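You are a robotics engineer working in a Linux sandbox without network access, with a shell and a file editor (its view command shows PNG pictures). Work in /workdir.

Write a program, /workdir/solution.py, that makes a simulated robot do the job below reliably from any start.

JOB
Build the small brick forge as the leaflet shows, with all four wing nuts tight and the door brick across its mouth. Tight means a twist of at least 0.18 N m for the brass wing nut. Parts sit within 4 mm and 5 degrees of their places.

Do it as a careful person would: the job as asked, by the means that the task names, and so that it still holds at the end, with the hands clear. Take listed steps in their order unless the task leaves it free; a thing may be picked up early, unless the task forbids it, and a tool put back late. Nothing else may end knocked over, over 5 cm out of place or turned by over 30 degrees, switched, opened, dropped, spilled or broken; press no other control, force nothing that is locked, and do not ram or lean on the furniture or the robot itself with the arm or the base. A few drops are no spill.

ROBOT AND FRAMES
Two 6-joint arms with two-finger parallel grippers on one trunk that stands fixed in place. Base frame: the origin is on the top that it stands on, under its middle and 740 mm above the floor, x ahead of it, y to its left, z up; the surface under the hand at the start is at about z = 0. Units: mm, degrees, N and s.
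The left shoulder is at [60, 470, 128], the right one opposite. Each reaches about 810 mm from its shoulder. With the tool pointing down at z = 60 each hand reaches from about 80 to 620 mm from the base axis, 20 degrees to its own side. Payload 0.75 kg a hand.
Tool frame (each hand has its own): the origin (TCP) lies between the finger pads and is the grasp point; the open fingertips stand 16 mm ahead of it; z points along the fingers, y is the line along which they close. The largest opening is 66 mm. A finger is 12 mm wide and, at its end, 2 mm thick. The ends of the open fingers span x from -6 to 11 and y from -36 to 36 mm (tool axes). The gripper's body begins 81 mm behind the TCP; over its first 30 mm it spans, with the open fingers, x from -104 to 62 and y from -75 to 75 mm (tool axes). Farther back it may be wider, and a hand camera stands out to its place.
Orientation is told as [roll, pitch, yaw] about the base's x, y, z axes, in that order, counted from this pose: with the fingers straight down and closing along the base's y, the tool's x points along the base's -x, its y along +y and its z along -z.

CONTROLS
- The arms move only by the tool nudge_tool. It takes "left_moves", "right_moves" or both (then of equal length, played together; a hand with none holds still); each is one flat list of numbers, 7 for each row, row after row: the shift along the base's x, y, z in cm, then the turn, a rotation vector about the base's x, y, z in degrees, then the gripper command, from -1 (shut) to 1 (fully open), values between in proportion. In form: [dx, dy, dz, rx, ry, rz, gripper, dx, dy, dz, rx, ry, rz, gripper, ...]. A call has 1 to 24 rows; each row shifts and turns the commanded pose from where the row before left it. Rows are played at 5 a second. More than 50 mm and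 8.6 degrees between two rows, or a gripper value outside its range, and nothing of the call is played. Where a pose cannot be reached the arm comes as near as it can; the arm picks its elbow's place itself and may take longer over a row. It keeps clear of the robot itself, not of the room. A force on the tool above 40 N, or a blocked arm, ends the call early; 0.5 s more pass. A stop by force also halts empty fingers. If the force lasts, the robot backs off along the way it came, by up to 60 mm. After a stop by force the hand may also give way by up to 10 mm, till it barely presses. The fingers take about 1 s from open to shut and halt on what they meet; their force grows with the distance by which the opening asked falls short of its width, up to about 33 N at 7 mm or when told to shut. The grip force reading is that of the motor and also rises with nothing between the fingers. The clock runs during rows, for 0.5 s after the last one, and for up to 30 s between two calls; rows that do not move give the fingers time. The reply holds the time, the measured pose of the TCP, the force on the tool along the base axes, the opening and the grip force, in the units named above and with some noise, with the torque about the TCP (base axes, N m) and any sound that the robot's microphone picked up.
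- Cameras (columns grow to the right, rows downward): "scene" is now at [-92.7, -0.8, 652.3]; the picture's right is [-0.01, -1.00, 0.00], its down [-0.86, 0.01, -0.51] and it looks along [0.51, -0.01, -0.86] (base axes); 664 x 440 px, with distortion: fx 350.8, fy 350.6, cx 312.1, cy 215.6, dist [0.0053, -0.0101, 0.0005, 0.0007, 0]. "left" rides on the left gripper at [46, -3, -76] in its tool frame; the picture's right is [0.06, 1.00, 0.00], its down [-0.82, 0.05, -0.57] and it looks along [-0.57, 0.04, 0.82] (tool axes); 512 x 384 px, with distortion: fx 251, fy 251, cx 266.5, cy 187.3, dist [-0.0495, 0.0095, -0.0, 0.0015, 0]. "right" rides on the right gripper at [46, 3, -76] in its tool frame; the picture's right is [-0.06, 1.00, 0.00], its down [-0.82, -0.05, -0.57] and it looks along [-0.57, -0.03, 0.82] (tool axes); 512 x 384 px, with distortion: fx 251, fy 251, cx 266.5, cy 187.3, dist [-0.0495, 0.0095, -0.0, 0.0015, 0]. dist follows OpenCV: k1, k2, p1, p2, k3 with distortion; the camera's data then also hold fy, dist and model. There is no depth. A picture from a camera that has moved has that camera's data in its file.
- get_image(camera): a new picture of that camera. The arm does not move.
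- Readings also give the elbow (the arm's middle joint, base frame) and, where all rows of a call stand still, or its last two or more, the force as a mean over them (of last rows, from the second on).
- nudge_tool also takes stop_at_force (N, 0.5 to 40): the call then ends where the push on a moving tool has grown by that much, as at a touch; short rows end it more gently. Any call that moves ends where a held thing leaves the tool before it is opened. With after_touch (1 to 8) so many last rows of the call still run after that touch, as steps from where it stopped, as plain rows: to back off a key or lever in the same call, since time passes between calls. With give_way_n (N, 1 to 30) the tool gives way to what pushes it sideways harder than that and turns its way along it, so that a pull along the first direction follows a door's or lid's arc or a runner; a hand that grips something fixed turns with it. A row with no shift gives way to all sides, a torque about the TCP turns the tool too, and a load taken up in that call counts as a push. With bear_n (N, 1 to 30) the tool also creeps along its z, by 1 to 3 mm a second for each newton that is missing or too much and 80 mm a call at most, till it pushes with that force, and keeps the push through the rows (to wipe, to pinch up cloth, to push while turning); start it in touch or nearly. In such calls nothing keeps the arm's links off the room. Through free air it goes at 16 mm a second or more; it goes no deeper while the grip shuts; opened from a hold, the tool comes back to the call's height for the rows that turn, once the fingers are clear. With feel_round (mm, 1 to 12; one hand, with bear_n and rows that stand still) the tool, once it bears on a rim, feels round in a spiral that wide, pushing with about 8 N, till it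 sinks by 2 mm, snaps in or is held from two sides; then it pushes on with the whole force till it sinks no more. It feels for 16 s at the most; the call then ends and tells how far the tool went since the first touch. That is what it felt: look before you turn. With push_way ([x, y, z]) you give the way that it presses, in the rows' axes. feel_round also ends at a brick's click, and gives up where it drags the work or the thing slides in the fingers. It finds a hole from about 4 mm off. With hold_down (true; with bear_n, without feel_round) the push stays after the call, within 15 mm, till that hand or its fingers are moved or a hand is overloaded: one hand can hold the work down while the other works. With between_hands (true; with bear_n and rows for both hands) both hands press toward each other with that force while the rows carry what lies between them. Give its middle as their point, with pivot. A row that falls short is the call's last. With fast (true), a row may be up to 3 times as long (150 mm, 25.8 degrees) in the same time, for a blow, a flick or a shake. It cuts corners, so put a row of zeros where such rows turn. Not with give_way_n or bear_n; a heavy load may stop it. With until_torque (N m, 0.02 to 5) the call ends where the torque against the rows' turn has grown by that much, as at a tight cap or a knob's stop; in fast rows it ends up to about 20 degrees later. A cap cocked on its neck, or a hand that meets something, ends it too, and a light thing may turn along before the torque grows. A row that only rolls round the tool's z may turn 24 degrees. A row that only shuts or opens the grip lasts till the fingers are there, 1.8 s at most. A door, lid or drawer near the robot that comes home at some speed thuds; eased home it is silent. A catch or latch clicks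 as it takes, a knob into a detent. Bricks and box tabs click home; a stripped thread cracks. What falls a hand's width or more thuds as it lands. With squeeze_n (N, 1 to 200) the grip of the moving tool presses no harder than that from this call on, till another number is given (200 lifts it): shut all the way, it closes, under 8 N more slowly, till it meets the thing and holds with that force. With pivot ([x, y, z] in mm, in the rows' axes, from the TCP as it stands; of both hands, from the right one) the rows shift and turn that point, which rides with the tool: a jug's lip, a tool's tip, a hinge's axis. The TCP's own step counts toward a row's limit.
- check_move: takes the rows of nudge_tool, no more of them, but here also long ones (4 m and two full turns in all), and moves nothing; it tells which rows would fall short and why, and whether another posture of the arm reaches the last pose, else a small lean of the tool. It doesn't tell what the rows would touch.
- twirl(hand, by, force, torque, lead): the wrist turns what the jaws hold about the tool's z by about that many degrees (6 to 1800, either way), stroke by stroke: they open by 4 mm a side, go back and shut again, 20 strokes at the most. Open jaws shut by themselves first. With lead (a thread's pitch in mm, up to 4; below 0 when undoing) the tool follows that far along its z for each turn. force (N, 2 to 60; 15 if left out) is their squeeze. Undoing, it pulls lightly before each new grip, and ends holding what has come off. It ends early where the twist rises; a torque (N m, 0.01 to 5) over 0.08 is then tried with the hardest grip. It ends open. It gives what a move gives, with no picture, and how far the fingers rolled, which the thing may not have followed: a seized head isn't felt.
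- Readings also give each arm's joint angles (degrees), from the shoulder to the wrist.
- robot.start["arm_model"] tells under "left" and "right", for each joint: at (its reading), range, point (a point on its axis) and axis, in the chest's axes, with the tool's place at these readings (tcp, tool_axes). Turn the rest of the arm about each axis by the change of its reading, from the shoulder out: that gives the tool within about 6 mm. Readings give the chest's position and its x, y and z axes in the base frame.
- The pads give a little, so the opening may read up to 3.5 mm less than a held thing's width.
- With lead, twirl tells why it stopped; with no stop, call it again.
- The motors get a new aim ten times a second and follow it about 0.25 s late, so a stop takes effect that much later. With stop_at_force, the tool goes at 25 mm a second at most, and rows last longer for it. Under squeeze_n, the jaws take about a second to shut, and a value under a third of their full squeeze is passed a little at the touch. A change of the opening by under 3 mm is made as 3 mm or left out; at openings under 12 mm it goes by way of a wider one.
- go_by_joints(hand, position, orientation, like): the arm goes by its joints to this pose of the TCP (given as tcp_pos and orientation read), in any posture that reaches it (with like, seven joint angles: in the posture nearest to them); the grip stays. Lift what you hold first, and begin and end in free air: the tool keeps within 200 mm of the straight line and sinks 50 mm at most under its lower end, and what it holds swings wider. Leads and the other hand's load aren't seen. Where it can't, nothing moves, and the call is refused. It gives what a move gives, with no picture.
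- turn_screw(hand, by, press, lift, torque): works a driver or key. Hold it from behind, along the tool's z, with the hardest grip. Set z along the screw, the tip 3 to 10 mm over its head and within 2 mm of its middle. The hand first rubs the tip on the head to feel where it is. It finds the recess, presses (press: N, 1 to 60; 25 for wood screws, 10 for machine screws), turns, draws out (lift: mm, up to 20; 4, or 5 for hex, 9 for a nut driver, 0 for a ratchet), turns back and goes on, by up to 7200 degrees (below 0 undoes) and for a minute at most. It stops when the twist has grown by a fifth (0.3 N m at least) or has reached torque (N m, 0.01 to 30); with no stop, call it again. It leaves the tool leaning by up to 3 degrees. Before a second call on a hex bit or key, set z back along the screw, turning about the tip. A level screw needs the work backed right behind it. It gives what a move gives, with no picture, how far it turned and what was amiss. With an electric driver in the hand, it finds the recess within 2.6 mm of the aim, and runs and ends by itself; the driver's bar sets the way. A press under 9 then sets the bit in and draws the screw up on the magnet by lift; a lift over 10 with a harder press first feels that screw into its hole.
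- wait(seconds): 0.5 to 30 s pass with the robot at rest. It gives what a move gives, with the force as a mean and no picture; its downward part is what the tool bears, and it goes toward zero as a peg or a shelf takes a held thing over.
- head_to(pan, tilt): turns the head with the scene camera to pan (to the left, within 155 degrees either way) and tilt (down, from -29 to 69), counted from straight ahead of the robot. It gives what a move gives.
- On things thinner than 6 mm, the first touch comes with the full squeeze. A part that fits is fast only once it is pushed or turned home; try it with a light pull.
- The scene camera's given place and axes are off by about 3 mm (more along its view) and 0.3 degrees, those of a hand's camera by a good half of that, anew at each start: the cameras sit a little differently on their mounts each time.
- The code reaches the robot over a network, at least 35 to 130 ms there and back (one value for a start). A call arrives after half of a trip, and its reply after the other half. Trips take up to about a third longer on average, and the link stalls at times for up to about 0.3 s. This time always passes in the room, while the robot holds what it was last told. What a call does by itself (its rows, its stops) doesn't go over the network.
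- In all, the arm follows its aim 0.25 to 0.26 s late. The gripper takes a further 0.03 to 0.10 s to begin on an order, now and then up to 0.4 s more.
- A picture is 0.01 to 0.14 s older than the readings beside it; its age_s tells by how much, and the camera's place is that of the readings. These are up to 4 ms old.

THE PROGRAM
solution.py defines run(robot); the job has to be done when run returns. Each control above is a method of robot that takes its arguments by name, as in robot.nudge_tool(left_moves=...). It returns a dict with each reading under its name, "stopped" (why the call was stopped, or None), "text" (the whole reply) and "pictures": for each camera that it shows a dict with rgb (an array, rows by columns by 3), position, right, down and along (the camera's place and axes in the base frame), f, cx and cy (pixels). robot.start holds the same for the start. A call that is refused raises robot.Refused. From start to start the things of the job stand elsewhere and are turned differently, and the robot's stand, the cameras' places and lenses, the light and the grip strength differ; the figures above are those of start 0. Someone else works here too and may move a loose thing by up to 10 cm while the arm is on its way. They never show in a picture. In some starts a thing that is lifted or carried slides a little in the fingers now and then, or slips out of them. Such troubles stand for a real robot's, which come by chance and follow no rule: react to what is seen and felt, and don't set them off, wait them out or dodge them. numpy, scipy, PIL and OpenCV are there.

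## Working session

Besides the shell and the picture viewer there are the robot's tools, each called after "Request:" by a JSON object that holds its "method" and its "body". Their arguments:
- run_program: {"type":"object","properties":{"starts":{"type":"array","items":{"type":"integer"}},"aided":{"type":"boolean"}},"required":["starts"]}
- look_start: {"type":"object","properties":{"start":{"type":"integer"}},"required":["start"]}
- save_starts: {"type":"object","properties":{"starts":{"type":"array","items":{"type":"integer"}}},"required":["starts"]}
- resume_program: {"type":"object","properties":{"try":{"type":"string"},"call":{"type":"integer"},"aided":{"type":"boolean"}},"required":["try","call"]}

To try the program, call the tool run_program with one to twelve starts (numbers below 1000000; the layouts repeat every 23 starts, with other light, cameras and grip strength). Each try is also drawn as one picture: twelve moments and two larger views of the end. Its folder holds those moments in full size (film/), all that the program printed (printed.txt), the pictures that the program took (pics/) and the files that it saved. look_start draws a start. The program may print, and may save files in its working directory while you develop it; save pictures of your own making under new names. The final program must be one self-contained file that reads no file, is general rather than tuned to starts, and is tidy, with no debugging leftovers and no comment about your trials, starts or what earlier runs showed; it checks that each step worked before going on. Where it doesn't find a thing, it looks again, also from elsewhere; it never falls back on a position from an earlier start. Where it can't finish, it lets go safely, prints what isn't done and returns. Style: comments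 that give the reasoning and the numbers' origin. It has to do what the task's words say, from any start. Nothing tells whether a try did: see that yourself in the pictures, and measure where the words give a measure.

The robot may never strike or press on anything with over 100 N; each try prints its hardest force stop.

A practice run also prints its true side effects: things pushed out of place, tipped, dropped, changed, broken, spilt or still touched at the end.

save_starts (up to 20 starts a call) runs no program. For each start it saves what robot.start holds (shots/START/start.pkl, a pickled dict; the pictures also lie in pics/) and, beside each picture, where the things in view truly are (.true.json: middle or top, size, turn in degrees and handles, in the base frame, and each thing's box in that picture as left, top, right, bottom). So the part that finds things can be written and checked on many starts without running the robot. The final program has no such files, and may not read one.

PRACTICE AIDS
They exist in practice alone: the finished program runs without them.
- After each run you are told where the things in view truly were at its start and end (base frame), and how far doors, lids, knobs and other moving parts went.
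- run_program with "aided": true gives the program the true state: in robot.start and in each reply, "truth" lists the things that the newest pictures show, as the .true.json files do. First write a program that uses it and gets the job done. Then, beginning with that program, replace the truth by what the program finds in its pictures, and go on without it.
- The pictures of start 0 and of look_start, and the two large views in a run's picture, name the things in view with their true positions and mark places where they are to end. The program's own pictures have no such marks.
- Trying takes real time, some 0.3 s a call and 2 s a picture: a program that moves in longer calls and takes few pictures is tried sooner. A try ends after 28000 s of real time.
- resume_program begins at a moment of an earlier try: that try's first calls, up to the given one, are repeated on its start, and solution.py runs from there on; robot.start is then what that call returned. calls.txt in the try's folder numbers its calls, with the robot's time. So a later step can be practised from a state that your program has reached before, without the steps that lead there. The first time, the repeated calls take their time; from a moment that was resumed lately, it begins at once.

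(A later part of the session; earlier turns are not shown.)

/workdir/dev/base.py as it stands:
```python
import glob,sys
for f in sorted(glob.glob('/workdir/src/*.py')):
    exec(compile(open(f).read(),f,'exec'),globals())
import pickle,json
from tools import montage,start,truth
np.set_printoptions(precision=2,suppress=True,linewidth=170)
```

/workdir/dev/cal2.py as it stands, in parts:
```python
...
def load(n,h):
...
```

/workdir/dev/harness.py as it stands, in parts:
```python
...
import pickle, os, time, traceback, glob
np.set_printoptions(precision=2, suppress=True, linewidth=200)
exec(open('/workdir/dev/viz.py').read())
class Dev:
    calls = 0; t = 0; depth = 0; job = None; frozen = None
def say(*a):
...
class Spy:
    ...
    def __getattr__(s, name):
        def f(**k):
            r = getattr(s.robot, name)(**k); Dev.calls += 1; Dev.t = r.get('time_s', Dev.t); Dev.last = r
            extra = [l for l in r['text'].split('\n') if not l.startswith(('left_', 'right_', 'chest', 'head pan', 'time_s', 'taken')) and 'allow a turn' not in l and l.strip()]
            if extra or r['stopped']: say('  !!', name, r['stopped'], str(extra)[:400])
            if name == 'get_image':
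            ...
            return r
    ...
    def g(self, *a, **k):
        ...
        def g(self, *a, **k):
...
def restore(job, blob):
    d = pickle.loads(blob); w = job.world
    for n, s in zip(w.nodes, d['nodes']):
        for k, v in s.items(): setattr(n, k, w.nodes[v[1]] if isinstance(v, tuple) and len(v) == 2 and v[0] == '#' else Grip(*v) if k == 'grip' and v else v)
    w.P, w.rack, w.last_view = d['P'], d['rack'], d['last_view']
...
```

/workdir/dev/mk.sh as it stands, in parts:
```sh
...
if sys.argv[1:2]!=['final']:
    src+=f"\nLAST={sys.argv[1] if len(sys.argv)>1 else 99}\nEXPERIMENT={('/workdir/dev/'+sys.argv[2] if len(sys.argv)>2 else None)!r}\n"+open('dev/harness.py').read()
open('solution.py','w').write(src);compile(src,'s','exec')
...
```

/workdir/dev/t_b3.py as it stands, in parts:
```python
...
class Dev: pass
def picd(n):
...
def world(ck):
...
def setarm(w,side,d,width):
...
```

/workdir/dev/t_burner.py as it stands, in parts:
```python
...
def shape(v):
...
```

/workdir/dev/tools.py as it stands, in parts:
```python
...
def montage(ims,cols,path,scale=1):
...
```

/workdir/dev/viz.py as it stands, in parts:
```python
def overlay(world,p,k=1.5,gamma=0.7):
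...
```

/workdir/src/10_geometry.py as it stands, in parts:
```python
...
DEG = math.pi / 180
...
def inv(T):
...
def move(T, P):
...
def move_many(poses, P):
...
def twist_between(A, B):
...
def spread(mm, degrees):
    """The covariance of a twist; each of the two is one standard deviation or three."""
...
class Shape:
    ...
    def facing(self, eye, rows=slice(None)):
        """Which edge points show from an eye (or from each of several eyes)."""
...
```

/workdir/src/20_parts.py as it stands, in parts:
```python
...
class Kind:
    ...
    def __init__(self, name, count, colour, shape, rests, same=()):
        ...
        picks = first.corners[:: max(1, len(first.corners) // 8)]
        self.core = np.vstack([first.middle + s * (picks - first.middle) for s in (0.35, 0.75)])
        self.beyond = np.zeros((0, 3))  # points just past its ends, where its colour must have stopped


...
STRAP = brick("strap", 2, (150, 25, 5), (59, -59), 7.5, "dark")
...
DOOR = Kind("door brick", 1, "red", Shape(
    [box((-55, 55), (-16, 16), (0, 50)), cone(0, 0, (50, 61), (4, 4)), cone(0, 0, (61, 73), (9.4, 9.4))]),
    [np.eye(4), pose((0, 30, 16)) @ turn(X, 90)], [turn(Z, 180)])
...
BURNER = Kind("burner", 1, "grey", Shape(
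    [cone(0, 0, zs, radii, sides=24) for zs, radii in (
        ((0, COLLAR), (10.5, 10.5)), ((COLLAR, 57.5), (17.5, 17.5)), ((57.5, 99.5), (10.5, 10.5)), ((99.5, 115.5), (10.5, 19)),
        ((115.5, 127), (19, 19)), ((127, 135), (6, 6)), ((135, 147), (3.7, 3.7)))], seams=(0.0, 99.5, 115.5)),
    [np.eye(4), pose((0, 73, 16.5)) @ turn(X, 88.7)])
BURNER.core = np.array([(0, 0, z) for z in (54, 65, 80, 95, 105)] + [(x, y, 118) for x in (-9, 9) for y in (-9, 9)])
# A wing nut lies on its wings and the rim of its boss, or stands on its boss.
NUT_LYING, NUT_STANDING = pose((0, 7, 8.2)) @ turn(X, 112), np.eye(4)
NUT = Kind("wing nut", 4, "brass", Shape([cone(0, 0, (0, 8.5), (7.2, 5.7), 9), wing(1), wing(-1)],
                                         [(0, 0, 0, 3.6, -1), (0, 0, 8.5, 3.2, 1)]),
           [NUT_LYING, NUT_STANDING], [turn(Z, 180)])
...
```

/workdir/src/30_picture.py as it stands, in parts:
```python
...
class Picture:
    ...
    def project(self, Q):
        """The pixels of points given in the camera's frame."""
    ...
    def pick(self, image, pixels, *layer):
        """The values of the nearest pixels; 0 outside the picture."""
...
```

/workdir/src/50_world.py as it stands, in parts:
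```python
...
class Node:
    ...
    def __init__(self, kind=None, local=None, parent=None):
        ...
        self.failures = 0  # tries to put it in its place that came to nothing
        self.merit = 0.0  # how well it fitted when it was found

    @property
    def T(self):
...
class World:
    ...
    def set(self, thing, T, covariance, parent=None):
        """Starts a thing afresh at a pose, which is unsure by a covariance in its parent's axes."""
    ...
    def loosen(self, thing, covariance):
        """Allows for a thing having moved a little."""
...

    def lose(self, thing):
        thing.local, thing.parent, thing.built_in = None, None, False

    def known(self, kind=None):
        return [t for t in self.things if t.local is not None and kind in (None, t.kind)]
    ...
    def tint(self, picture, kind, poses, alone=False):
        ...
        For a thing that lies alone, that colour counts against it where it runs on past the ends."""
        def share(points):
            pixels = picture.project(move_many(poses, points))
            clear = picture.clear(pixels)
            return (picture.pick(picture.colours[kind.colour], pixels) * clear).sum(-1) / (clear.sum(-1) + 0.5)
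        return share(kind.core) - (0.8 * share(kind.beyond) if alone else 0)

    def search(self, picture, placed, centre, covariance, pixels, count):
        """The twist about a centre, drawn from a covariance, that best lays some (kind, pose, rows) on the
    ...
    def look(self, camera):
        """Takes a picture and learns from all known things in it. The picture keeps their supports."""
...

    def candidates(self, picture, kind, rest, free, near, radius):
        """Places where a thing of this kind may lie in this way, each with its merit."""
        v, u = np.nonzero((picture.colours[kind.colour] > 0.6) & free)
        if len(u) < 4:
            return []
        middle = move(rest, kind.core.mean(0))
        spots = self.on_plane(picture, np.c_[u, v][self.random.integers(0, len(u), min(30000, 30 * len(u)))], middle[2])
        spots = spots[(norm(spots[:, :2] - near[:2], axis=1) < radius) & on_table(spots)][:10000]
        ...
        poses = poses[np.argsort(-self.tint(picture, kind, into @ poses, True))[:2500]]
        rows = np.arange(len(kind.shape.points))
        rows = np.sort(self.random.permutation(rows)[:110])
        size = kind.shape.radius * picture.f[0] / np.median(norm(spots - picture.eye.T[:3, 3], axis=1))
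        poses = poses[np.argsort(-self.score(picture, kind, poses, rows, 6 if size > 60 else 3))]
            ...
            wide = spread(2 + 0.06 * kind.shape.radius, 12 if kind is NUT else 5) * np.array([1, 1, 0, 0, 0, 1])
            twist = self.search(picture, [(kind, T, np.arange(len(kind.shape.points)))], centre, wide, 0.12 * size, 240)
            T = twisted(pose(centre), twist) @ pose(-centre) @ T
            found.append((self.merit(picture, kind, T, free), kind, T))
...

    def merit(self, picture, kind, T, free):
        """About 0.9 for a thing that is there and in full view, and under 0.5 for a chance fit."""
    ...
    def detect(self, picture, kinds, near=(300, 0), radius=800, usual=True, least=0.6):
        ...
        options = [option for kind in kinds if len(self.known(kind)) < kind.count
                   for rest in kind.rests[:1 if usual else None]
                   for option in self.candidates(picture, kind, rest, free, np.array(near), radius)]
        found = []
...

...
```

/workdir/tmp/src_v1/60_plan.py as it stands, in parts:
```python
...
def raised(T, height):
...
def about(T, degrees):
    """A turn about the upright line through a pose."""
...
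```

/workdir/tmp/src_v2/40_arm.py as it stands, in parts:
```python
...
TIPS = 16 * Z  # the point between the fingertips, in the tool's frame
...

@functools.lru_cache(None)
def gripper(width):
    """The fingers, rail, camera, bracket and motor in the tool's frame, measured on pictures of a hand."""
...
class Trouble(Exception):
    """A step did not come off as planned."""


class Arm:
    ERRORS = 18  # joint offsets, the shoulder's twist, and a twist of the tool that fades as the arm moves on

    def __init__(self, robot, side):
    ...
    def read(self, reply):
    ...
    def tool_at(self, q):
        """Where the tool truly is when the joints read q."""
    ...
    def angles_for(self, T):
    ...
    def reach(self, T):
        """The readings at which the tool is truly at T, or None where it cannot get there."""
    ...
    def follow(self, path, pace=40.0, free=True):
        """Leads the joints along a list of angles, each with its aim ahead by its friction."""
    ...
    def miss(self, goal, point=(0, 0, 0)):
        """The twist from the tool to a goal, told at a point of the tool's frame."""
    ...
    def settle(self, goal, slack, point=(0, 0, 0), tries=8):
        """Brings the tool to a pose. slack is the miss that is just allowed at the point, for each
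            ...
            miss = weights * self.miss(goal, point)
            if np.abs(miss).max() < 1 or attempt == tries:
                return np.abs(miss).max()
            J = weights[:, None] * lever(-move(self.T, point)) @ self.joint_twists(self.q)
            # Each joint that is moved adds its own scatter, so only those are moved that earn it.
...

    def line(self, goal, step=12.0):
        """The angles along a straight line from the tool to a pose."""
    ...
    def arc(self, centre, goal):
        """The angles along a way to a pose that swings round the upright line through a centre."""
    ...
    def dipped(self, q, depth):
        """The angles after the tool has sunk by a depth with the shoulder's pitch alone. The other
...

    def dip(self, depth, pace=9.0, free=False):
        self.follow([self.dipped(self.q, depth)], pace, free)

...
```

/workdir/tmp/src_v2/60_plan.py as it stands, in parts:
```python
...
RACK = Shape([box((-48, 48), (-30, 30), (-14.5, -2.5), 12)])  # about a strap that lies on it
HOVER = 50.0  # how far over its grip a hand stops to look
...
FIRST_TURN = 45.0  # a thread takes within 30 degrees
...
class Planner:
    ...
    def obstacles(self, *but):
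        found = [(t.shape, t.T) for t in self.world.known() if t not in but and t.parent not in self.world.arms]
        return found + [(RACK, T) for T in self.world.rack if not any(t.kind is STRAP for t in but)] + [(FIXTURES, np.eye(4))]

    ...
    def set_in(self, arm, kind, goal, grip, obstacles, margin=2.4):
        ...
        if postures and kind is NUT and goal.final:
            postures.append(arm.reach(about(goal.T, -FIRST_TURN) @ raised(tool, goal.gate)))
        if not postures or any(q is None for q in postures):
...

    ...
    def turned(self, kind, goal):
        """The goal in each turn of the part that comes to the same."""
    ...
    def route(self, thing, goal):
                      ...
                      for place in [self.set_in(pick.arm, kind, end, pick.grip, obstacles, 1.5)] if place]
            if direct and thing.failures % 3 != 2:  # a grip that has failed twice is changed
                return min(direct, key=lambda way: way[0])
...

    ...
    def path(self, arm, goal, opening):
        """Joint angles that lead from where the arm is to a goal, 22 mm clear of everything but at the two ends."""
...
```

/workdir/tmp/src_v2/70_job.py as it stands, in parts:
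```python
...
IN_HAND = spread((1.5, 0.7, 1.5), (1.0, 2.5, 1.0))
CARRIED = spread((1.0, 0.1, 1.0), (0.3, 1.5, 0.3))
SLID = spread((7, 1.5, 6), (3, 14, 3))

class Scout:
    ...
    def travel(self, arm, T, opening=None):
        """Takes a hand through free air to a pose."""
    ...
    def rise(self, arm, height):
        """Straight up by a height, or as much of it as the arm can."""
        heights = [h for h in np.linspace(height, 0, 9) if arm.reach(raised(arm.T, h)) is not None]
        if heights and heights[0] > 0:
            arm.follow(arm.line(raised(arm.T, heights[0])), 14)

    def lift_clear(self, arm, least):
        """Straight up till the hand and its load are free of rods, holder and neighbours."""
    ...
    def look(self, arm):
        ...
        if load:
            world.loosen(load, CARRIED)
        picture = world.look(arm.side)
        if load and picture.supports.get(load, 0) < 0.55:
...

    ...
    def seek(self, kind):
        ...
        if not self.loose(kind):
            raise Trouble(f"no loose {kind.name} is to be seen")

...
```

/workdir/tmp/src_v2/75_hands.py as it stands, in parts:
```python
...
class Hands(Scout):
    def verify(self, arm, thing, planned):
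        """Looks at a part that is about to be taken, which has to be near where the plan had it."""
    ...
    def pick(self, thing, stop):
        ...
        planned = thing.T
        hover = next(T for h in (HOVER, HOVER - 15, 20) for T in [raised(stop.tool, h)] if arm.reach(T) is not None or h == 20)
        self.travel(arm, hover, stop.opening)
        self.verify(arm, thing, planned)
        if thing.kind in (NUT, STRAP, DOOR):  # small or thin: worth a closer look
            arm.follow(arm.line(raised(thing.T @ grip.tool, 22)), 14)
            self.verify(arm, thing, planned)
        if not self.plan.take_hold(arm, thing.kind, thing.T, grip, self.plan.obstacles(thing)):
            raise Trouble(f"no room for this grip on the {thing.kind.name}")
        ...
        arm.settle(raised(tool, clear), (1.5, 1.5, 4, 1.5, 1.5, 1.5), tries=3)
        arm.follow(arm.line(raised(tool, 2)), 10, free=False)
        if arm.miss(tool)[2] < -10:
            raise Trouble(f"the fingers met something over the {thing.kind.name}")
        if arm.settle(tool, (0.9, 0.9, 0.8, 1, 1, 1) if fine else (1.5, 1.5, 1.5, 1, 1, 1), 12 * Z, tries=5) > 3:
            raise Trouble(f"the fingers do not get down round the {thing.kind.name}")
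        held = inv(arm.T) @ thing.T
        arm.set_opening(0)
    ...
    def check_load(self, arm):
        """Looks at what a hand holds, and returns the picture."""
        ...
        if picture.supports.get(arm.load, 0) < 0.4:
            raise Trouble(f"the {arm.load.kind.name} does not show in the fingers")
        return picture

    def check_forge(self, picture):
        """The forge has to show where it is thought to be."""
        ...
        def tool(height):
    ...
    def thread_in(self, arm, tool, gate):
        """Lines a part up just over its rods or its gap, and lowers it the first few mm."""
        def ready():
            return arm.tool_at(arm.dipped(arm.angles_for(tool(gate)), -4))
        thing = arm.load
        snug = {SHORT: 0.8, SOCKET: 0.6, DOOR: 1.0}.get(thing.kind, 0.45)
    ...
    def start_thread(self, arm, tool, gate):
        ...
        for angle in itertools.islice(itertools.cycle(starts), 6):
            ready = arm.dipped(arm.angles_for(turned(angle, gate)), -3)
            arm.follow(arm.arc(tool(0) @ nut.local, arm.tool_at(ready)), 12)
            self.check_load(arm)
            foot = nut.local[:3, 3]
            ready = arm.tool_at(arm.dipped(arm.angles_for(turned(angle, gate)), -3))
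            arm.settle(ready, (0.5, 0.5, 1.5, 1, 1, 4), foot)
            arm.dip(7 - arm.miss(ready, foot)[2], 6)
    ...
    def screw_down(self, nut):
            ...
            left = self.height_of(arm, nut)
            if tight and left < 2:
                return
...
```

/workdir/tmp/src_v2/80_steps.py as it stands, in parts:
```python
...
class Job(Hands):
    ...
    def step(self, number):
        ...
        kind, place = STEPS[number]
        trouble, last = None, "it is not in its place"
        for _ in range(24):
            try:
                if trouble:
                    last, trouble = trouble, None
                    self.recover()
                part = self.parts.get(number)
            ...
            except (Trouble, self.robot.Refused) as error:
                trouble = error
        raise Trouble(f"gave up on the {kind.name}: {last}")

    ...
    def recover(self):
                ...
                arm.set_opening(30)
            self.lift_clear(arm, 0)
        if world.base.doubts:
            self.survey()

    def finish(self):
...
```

View /workdir/tmp/a.png

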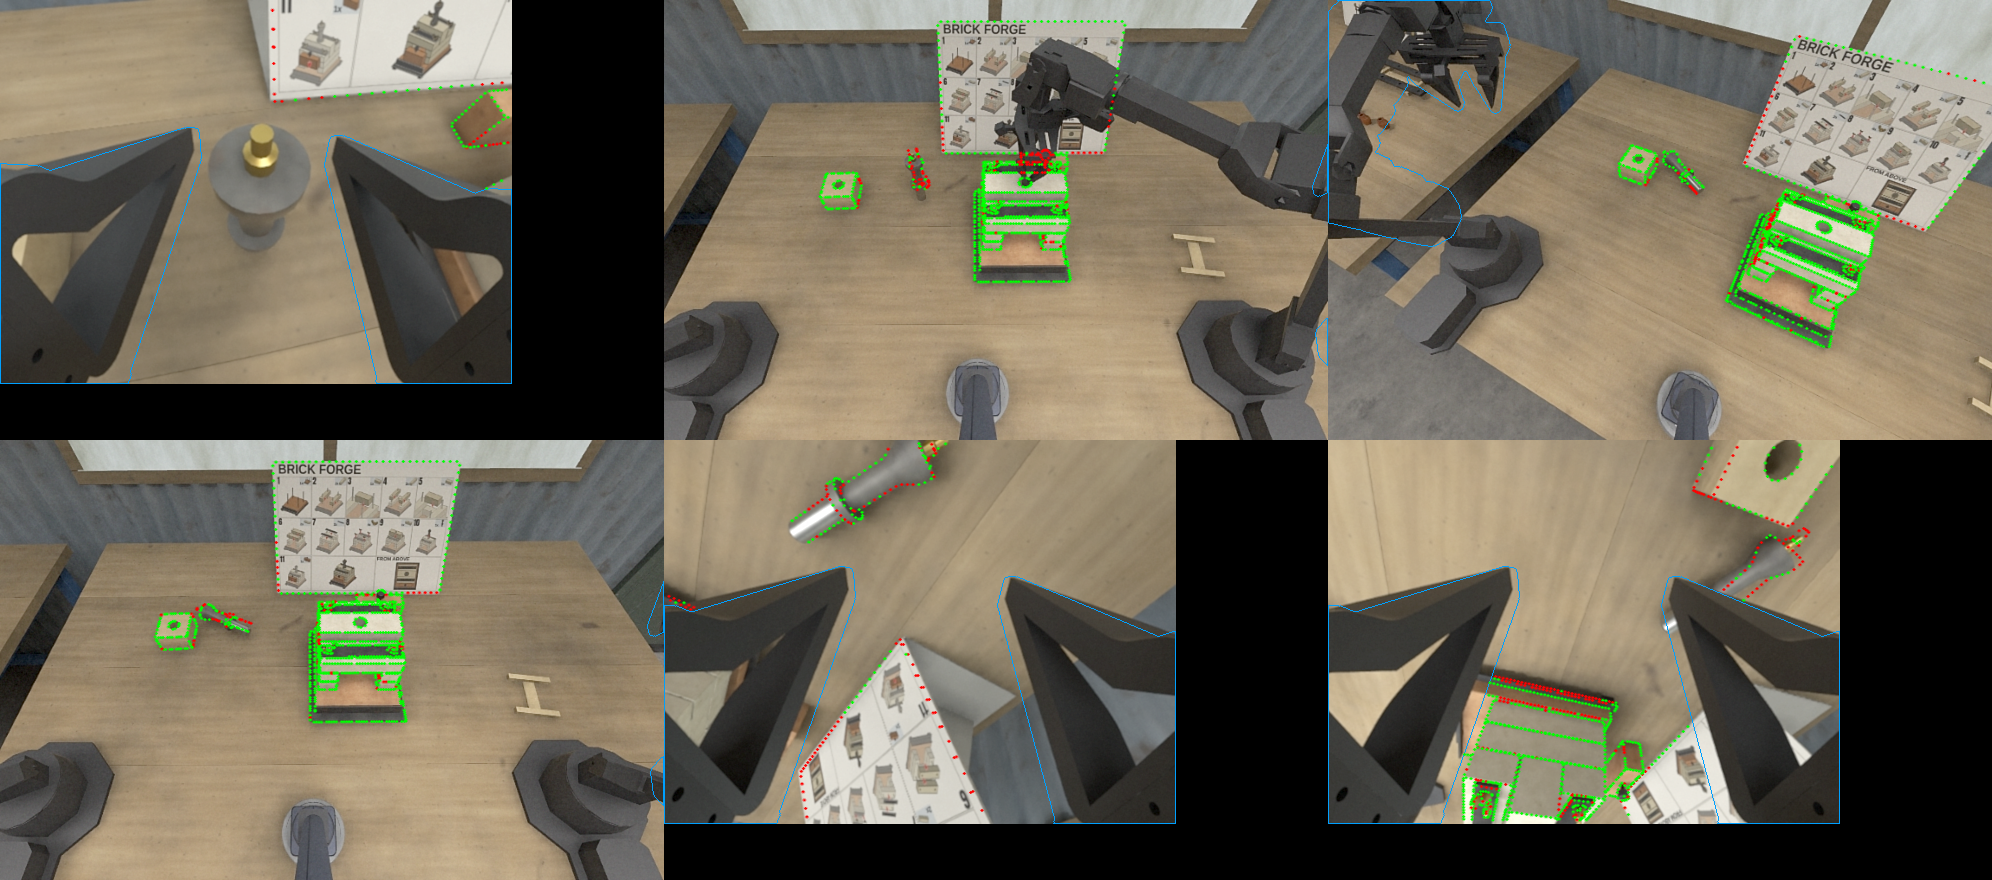

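```bash
cd /workdir; cat > dev/ed.py <<'E'
def sub(f,a,b,n=1):
    s=open('/workdir/src/'+f).read(); assert s.count(a)>=1,(f,a); assert n==0 or s.count(a)==n,(f,a,s.count(a)); open('/workdir/src/'+f,'w').write(s.replace(a,b))
E
python3 - <<'E'
import sys; sys.path.insert(0,'dev')
from ed import sub
sub('20_parts.py','''        self.core = np.vstack([first.middle + s * (picks - first.middle) for s in (0.35, 0.75)])
''','''        self.core = np.vstack([first.middle + s * (picks - first.middle) for s in (0.35, 0.75)])
        self.marks = []  # further colours that it is known by, each with the points that have it
''')
sub('20_parts.py','''for y in (-9, 9)])
''','''for y in (-9, 9)])
# Standing, its steel mirrors the table; then the brass nipple gives it away.
BURNER.marks = [("brass", np.array([(0, 0, z) for z in (131, 135, 139, 143)]))]
''')
sub('50_world.py','''        def share(points):
            pixels = picture.project(move_many(poses, points))
            clear = picture.clear(pixels)
            return (picture.pick(picture.colours[kind.colour], pixels) * clear).sum(-1) / (clear.sum(-1) + 0.5)
        return share(kind.core) - (0.8 * share(kind.beyond) if alone else 0)
''','''        def share(colour, points):
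            pixels = picture.project(move_many(poses, points))
            clear = picture.clear(pixels)
            return (picture.pick(picture.colours[colour], pixels) * clear).sum(-1) / (clear.sum(-1) + 0.5)
        best = np.max([share(*mark) for mark in [(kind.colour, kind.core), *kind.marks]], 0)
        return best - (0.8 * share(kind.colour, kind.beyond) if alone else 0)
''')
sub('50_world.py','''    def candidates(self, picture, kind, rest, free, near, radius):
        """Places where a thing of this kind may lie in this way, each with its merit."""
        v, u = np.nonzero((picture.colours[kind.colour] > 0.6) & free)
        if len(u) < 4:
            return []
        middle = move(rest, kind.core.mean(0))
''','''    def candidates(self, picture, kind, rest, colour, core, free, near, radius):
        """Places where a thing of this kind may lie in this way, going by one of its colours, each with its merit."""
        v, u = np.nonzero((picture.colours[colour] > 0.6) & free)
        if len(u) < 3:
            return []
        middle = move(rest, core.mean(0))
''')
sub('50_world.py','''        rows = np.arange(len(kind.shape.points))
        rows = np.sort(self.random.permutation(rows)[:110])
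''','''        rows = np.sort(self.random.permutation(len(kind.shape.points))[:450 if kind is BURNER else 110])  # few of a round body's show
''')
sub('50_world.py','''            twist = self.search(picture, [(kind, T, np.arange(len(kind.shape.points)))], centre, wide, 0.12 * size, 240)
''','''            facing = np.flatnonzero(kind.shape.facing(move(inv(T), picture.eye.T[:3, 3])))
            twist = self.search(picture, [(kind, T, facing)], centre, wide, 0.12 * size, 240)
''')
sub('50_world.py','''                   for rest in kind.rests[:1 if usual else None]
                   for option in self.candidates(picture, kind, rest, free, np.array(near), radius)]''','''                   for rest in kind.rests[:1 if usual else None] for mark in [(kind.colour, kind.core), *kind.marks]
                   for option in self.candidates(picture, kind, rest, *mark, free, np.array(near), radius)]''')
E
cd dev; python3 t_b3.py; time python3 t_detect.py $(seq 0 22) | cut -c1-230
```

```text
1053_left support 0.7073170731707317 [423.75 130.72   0.09]
1053_left [(array([423.21, 130.49,   0.02]), array([423.3 , 130.53,  73.52]), np.float64(0.74))] 2.413778305053711
1049_scene support 0.9615384615384616 [423.84 131.34   0.08]
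1049_scene [(array([424.37, 131.42,   0.  ]), array([424.38, 131.42,  73.5 ]), np.float64(0.91))] 1.5026426315307617
1060_scene [(array([432.31, 148.62,  16.5 ]), array([466.08, 213.88,  18.16]), np.float64(0.74))] 1.1134319305419922
1064_scene [(array([429.72, 149.37,  16.5 ]), array([465.08, 213.78,  18.16]), np.float64(0.75))] 1.3729066848754883
1084_left [(array([429.17, 148.84,  16.5 ]), array([463.94, 213.58,  18.17]), np.float64(0.6))] 2.210785150527954
1090_left [(array([433.34, 149.28,  16.5 ]), array([467.18, 214.51,  18.16]), np.float64(0.62))] 2.132687568664551
0 4.4 missing [('leaflet', 1), ('wing nut', 1)] [('WRONG', 'short brick', [614.0, 51.0], np.float64(0.62))] min [('holder', 0.61), ('short ', 0.62), ('wing n', 0.0), ('wing n', 0.0), ('wing n', 0.0)]
1 4.1 missing [('leaflet', 1)] [] min [('wing n', 0.0), ('wing n', 0.0), ('wing n', 0.0), ('wing n', 0.0)]
2 4.7 missing [('holder', 1)] [] min [('wing n', 0.0), ('wing n', 0.0), ('wing n', 0.0), ('wing n', 0.0)]
3 3.6 missing [('holder', 1)] [] min [('wing n', 0.0), ('wing n', 0.0), ('wing n', 0.0), ('wing n', 0.0), ('door b', 0.69)]
4 5.5 missing [('leaflet', 1), ('wing nut', 1), ('burner', 1)] [] min [('wing n', 0.0), ('wing n', 0.0), ('wing n', 0.0)]
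5 4.1 missing [('wall brick', 2)] [('WRONG', 'short brick', [47.0, 175.0], np.float64(0.68))] min [('leafle', 0.67), ('short ', 0.68), ('wing n', 0.0), ('wing n', 0.0), ('wing n', 0.0), ('wing n', 0.0)]
6 4.2 missing [('short brick', 1)] [] min [('leafle', 0.61), ('wing n', 0.0), ('wing n', 0.0), ('wing n', 0.0), ('wing n', 0.0)]
7 4.1 missing [('leaflet', 1), ('wall brick', 1), ('burner brick', 1)] [('WRONG', 'short brick', [157.0, 331.0], np.float64(0.69))] min [('holder', 0.63), ('short ', 0.69), ('wing n', 0.0), ('wing n', 0.0), ('wing n', 0.0), ('wing
8 3.8 missing [('holder', 1)] [] min [('wing n', 0.0), ('wing n', 0.0), ('wing n', 0.0), ('wing n', 0.0)]
9 4.1 missing [('holder', 1), ('wall brick', 1)] [] min [('leafle', 0.68), ('short ', 0.69), ('wing n', 0.0), ('wing n', 0.0), ('wing n', 0.0), ('wing n', 0.0)]
10 4.0 missing [] [] min [('leafle', 0.65), ('holder', 0.66), ('short ', 0.68), ('wing n', 0.0), ('wing n', 0.0), ('wing n', 0.0), ('wing n', 0.0)]
11 5.7 missing [('wall brick', 1)] [('WRONG', 'short brick', [617.0, 328.0], np.float64(0.73))] min [('leafle', 0.64), ('holder', 0.66), ('wing n', 0.0), ('wing n', 0.0), ('wing n', 0.0), ('wing n', 0.0)]
12 5.0 missing [('leaflet', 1), ('wing nut', 1), ('burner brick', 1)] [] min [('holder', 0.64), ('wing n', 0.0), ('wing n', 0.0), ('wing n', 0.0)]
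13 3.8 missing [('leaflet', 1), ('short brick', 1), ('wing nut', 3)] [('WRONG', 'burner', [609.0, 111.0], np.float64(0.68))] min [('holder', 0.69), ('wing n', 0.0), ('burner', 0.68)]
14 4.3 missing [('holder', 1)] [] min [('wing n', 0.0), ('wing n', 0.0), ('wing n', 0.0), ('wing n', 0.0)]
15 4.3 missing [('leaflet', 1), ('short brick', 1), ('strap', 1), ('wing nut', 3)] [('WRONG', 'burner', [672.0, 98.0], np.float64(0.62))] min [('wing n', 0.0), ('burner', 0.62)]
16 4.3 missing [('leaflet', 1), ('strap', 1), ('wing nut', 1), ('burner brick', 1)] [] min [('holder', 0.69), ('wing n', 0.0), ('wing n', 0.0), ('wing n', 0.0)]
17 3.8 missing [('leaflet', 1)] [] min [('wing n', 0.0), ('wing n', 0.0), ('wing n', 0.0), ('wing n', 0.0)]
18 4.4 missing [('wing nut', 1)] [('WRONG', 'short brick', [591.0, 80.0], np.float64(0.71))] min [('leafle', 0.63), ('wing n', 0.0), ('wing n', 0.0), ('wing n', 0.0)]
19 4.8 missing [('wing nut', 1), ('door brick', 1)] [] min [('leafle', 0.61), ('wing n', 0.0), ('wing n', 0.0), ('wing n', 0.0)]
20 9.0 missing [('leaflet', 1), ('holder', 1), ('roof brick', 1), ('burner', 1)] [] min [('wing n', 0.0), ('wing n', 0.0), ('wing n', 0.0), ('wing n', 0.0), ('burner', 0.69)]
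21 8.1 missing [('leaflet', 1), ('short brick', 1), ('wing nut', 2), ('burner', 1), ('door brick', 1)] [] min [('wing n', 0.0), ('wing n', 0.0)]
22 6.6 missing [('wing nut', 1)] [] min [('leafle', 0.62), ('wing n', 0.0), ('wing n', 0.0), ('wing n', 0.0)]
real	1m59.375s
user	2m6.581s
sys	0m5.233s
```

```bash
cd /workdir; python3 - <<'E'
import sys; sys.path.insert(0,'dev')
from ed import sub
# settle stops pressing
sub('40_arm.py','''            if np.abs(miss).max() < 1 or attempt == tries:
                return np.abs(miss).max()
''','''            # Friction alone reads up to 9 N upward; more than 16 means that the hand rests on something.
            if np.abs(miss).max() < 1 or attempt == tries or self.reply[self.side + "_contact_force"][2] > 16:
                return np.abs(miss).max()
''')
sub('40_arm.py','''    def dip(self, depth''','''    def short_of(self, T, depth):
        """The pose from which a dip by this depth ends at T."""
        return self.tool_at(self.dipped(self.angles_for(T), -depth))

    def dip(self, depth''')
sub('40_arm.py','''    """A step did not come off as planned."""
''','''    """A step did not come off as planned."""


class Missing(Trouble):
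    """A part is nowhere to be seen."""
''')
sub('70_job.py','''            raise Trouble(f"no loose {kind.name} is to be seen")''','''            raise Missing(f"no loose {kind.name} is to be seen")''')
sub('70_job.py','''            world.loosen(load, CARRIED)
''','''            world.loosen(load, CARRIED + (load.kind is NUT) * TWISTED)
''')
sub('70_job.py','''SLID = spread''','''TWISTED = spread(0, (1.5, 0, 2.5))  # a nut held by its wing tips can also turn askew
SLID = spread''')
sub('75_hands.py','''        hover = next(T for h in (HOVER, HOVER - 15, 20) for T in [raised(stop.tool, h)] if arm.reach(T) is not None or h == 20)
        self.travel(arm, hover, stop.opening)
        self.verify(arm, thing, planned)
        if thing.kind in (NUT, STRAP, DOOR):  # small or thin: worth a closer look
            arm.follow(arm.line(raised(thing.T @ grip.tool, 22)), 14)
            self.verify(arm, thing, planned)
''','''        # The burner topples at a touch, so the first look is from over its top. Small things get a closer one.
        first, *closer = {BURNER: (95, 45), NUT: (HOVER, 22), STRAP: (HOVER, 22), DOOR: (HOVER, 22)}.get(thing.kind, (HOVER,))
        hover = next(T for h in (first, first - 15, HOVER - 15) for T in [raised(stop.tool, h)]
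                     if arm.reach(T) is not None or h == HOVER - 15)
        self.travel(arm, hover, stop.opening)
        self.verify(arm, thing, planned)
        for height in closer:
            arm.follow(arm.line(raised(thing.T @ grip.tool, height)), 14)
            self.verify(arm, thing, planned)
''')
sub('75_hands.py','''        arm.follow(arm.line(raised(tool, 2)), 10, free=False)
        if arm.miss(tool)[2] < -10:
            raise Trouble(f"the fingers met something over the {thing.kind.name}")
        if arm.settle(tool, (0.9, 0.9, 0.8, 1, 1, 1) if fine else (1.5, 1.5, 1.5, 1, 1, 1), 12 * Z, tries=5) > 3:
            raise Trouble(f"the fingers do not get down round the {thing.kind.name}")
''','''        # Fingertips that go right down to the table would be held by it, so they are lined up just before.
        rest = 4.5 * (move(tool, TIPS)[2] < 6)
        ready = arm.short_of(tool, rest)
        arm.follow(arm.line(raised(ready, 2 - rest / 4)), 10, free=False)
        if arm.miss(ready)[2] < -10:
            raise Trouble(f"the fingers met something over the {thing.kind.name}")
        off = arm.settle(ready, (0.9, 0.9, 0.9 + rest / 6, 1, 1, 1) if fine else (1.5, 1.5, 1.5, 1, 1, 1), 12 * Z, tries=5)
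        if rest and off < 3:
            arm.dip(0.5 - arm.miss(tool)[2], 6)
        if off > 3 or arm.miss(tool)[2] < -5:
            raise Trouble(f"the fingers do not get down round the {thing.kind.name}")
''')
sub('75_hands.py','''            raise Trouble(f"the {arm.load.kind.name} does not show in the fingers")
''','''            raise Trouble(f"the {arm.load.kind.name} does not show in the fingers")
        if is_askew(arm):
            raise Trouble("the wing nut has turned askew in the fingers")
''')
sub('75_hands.py','''        def ready():
            return arm.tool_at(arm.dipped(arm.angles_for(tool(gate)), -4))
''','''        def ready():
            return arm.short_of(tool(gate), 4)
''')
sub('75_hands.py','''            ready = arm.dipped(arm.angles_for(turned(angle, gate)), -3)
            arm.follow(arm.arc(tool(0) @ nut.local, arm.tool_at(ready)), 12)
            self.check_load(arm)
            foot = nut.local[:3, 3]
            ready = arm.tool_at(arm.dipped(arm.angles_for(turned(angle, gate)), -3))
''','''            arm.follow(arm.arc(tool(0) @ nut.local, arm.short_of(turned(angle, gate), 3)), 12)
            self.check_load(arm)
            foot, ready = nut.local[:3, 3], arm.short_of(turned(angle, gate), 3)
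''')
sub('75_hands.py','''            if tight and left < 2:''','''            if tight and left < 3:''')
sub('60_plan.py','''@functools.lru_cache(None)
def grips(''','''def is_askew(arm):
    """A nut that is held by its wing tips and has turned by some degrees goes on turning till it snaps out."""
    return arm.load.kind is NUT and arm.grip.width > 25 and abs(arm.load.local[1, 0]) < math.cos(5.5 * DEG)


@functools.lru_cache(None)
def grips(''')
sub('60_plan.py','''            if direct and thing.failures % 3 != 2:  # a grip''','''            if direct and not is_askew(pick.arm) and thing.failures % 3 != 2:  # a grip''')
# a margin for the first turn, so that a small slip does not call for a new plan
sub('60_plan.py','''            postures.append(arm.reach(about(goal.T, -FIRST_TURN) @ raised(tool, goal.gate)))''','''            postures.append(arm.reach(about(goal.T, -FIRST_TURN - 4 * margin) @ raised(tool, goal.gate)))''')
# lost things stay in the way
sub('50_world.py','''        self.merit = 0.0  # how well it fitted when it was found
''','''        self.merit = 0.0  # how well it fitted when it was found
        self.last_seen = None
''')
sub('50_world.py','''    def lose(self, thing):
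''','''    def lose(self, thing):
        if thing.local is not None:
            thing.last_seen = thing.T if thing.parent is None else None
''')
sub('60_plan.py','''        return found + [(RACK''','''        # A burner that was lost from sight may still stand there.
        found += [(t.shape, t.last_seen) for t in self.world.things if t.kind is BURNER and t.local is None and t.last_seen is not None]
        return found + [(RACK''')
sub('80_steps.py','''            self.lift_clear(arm, 0)
        if world.base.doubts:''','''            self.lift_clear(arm, 0)
            if self.vanished:  # it may now stand anywhere near, up to the burner's height
                self.rise(arm, max(0.0, 165 - move(arm.T, TIPS)[2]))
        if world.base.doubts:''')
sub('80_steps.py','''        trouble, last = None, "it is not in its place"
        for _ in range(24):
            try:
''','''        trouble, last, patience = None, "it is not in its place", 24
        while patience > 0:
            patience -= 1
            try:
''')
sub('80_steps.py','''                trouble = error
''','''                trouble = last = error
                patience -= 12 * isinstance(error, Missing)  # the whole table is searched twice at the most
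''')
sub('80_steps.py','''                    last, trouble = trouble, None
''','''                    trouble = None
''')
sub('70_job.py','''        if heights and heights[0] > 0:''','''        if heights and heights[0] > 1:''')
s=open('dev/harness.py').read()
s=s.replace("            r = getattr(s.robot, name)(**k); Dev.calls += 1;","            Dev.own += 1\n            if Dev.own > CAP: raise SystemExit\n            r = getattr(s.robot, name)(**k); Dev.calls += 1;").replace("calls = 0; t = 0;","own = 0; calls = 0; t = 0;")
s=s.replace("np.set_printoptions","CAP = int(open('/workdir/dev/CAP').read())\nnp.set_printoptions",1)
s=s.replace("        for k, v in s.items(): setattr","        for k, v in s.items(): setattr")
open('dev/harness.py','w').write(s)
E
echo 260 > dev/CAP; dev/mk.sh; cd dev; cat > t_n1.py <<'E'
from t_b3 import *
import glob
files=sorted(glob.glob('../runs/026_start1/pics/*.png'),key=lambda s:int(s.split('/')[-1].split('_')[0]))
f=open('../runs/026_start1/pics.pkl','rb');L={}
for fn in files: L[pickle.load(f)[0]]=fn.split('/')[-1][:-4]
ims=[]
for calls,width in (((568,571,577,583,590),30.5),((747,750,752),30),((869,872,874),30)):
    w,r=world(469);nut=[t for t in w.things if t.kind is NUT][-1];g=grips(NUT,False)[0];first=True
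    for c in calls:
        r.d=picd(L[c]);arm=setarm(w,'right',r.d,width)
        if first: w.set(nut,arm.T@inv(g.tool),IN_HAND,arm);arm.load=nut;arm.grip=g;first=False
        w.loosen(nut,CARRIED+TWISTED);p=w.look('right');t=twist_between(inv(g.tool),nut.local)
        print(c,round(p.supports[nut],2),t/[1,1,1,DEG,DEG,DEG],is_askew(arm));ims.append(overlay(w,p)[130:400,260:540])
montage(ims,6,'../tmp/a.png',1.15)
E
python3 t_n1.py
```

```text
568 0.83 [ 0.38 -0.88 -2.15  1.59 -1.55 -2.1 ] False
571 0.87 [ 0.56 -1.01 -2.71  2.42 -1.08 -2.06] False
577 0.87 [ 0.69 -1.13 -3.    3.11 -0.93 -1.94] False
583 0.86 [ 0.32 -1.26 -3.26  3.96 -0.9  -2.29] False
590 0.88 [ 0.61 -1.31 -3.83  3.03 -0.53 -3.31] False
747 0.9 [-0.52  0.06 -2.6  -0.34 -2.03 -0.89] False
750 0.82 [ 0.17  0.08 -3.85 -0.71 -1.95 -0.45] False
752 0.82 [ 0.36  0.1  -4.1  -0.44 -1.04  0.48] False
869 0.9 [ 0.64 -0.29 -3.3   0.84 -0.17 -1.56] False
872 0.89 [ 0.77 -0.36 -4.19  1.11 -0.86 -1.35] False
874 0.91 [ 0.9  -0.42 -4.46  1.92 -0.74 -0.44] False
```

View /workdir/tmp/a.png

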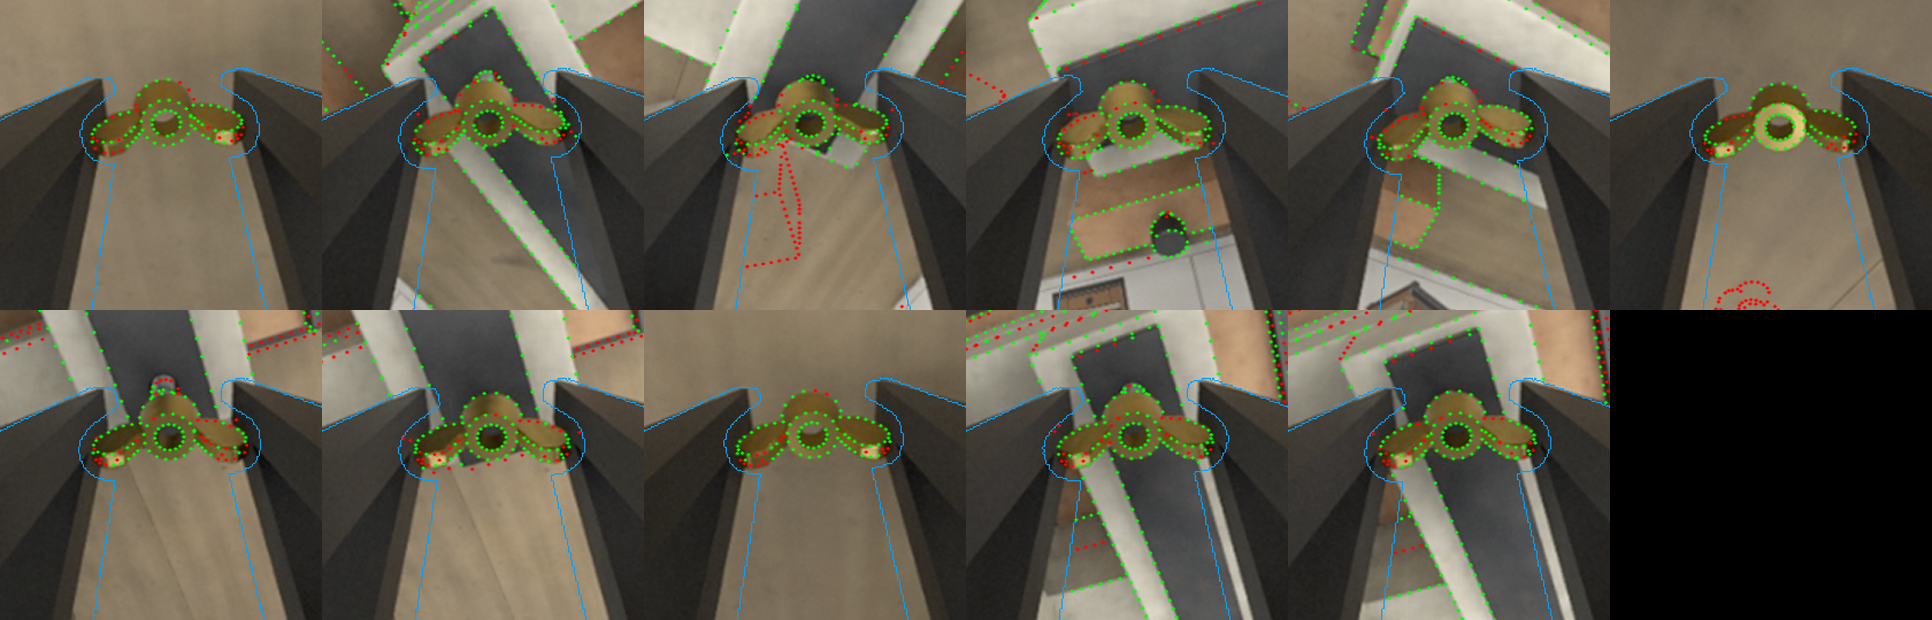

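```bash
cd /workdir/dev; cat > t_n2.py <<'E'
from t_b3 import *
import glob
files=sorted(glob.glob('../runs/026_start1/pics/*.png'),key=lambda s:int(s.split('/')[-1].split('_')[0]))
f=open('../runs/026_start1/pics.pkl','rb');L={};TR={}
for fn in files:
    x=pickle.load(f);L[x[0]]=fn.split('/')[-1][:-4];TR[x[0]]=x[3]
if __name__=='__main__':
  print([t for t in TR[562] if 'nut' in t['name']][:1],[t for t in TR[841] if 'nut' in t['name']][:1])
  ims=[]
  for c,(x,y) in ((562,(296,148)),(841,(285,150)),(869,(268,183)),(848,(268,170)),(602,(345,172)),(760,(300,140))):
    im=picd(L[c])['rgb'];x=270 if c!=602 else x
    ims.append((255*(im[y-42:y+42,x-62:x+62]/255.)**.7).astype(np.uint8))
  montage(ims,3,'../tmp/a.png',5)
E
python3 t_n2.py
```

```text
[{'name': 'brass wing nut', 'centre': [397.0, -540.0, 5.0], 'size': [33.0, 14.0, 18.0], 'yaw': 104.0, 'tilt': 112, 'foot_top_z': [-5.0, 15.0]}] [{'name': 'brass wing nut', 'centre': [386.0, -149.0, 148.0], 'size': [33.0, 14.0, 18.0], 'yaw': -76.0, 'tilt': 0, 'foot_top_z': [139.0, 157.0]}]
```

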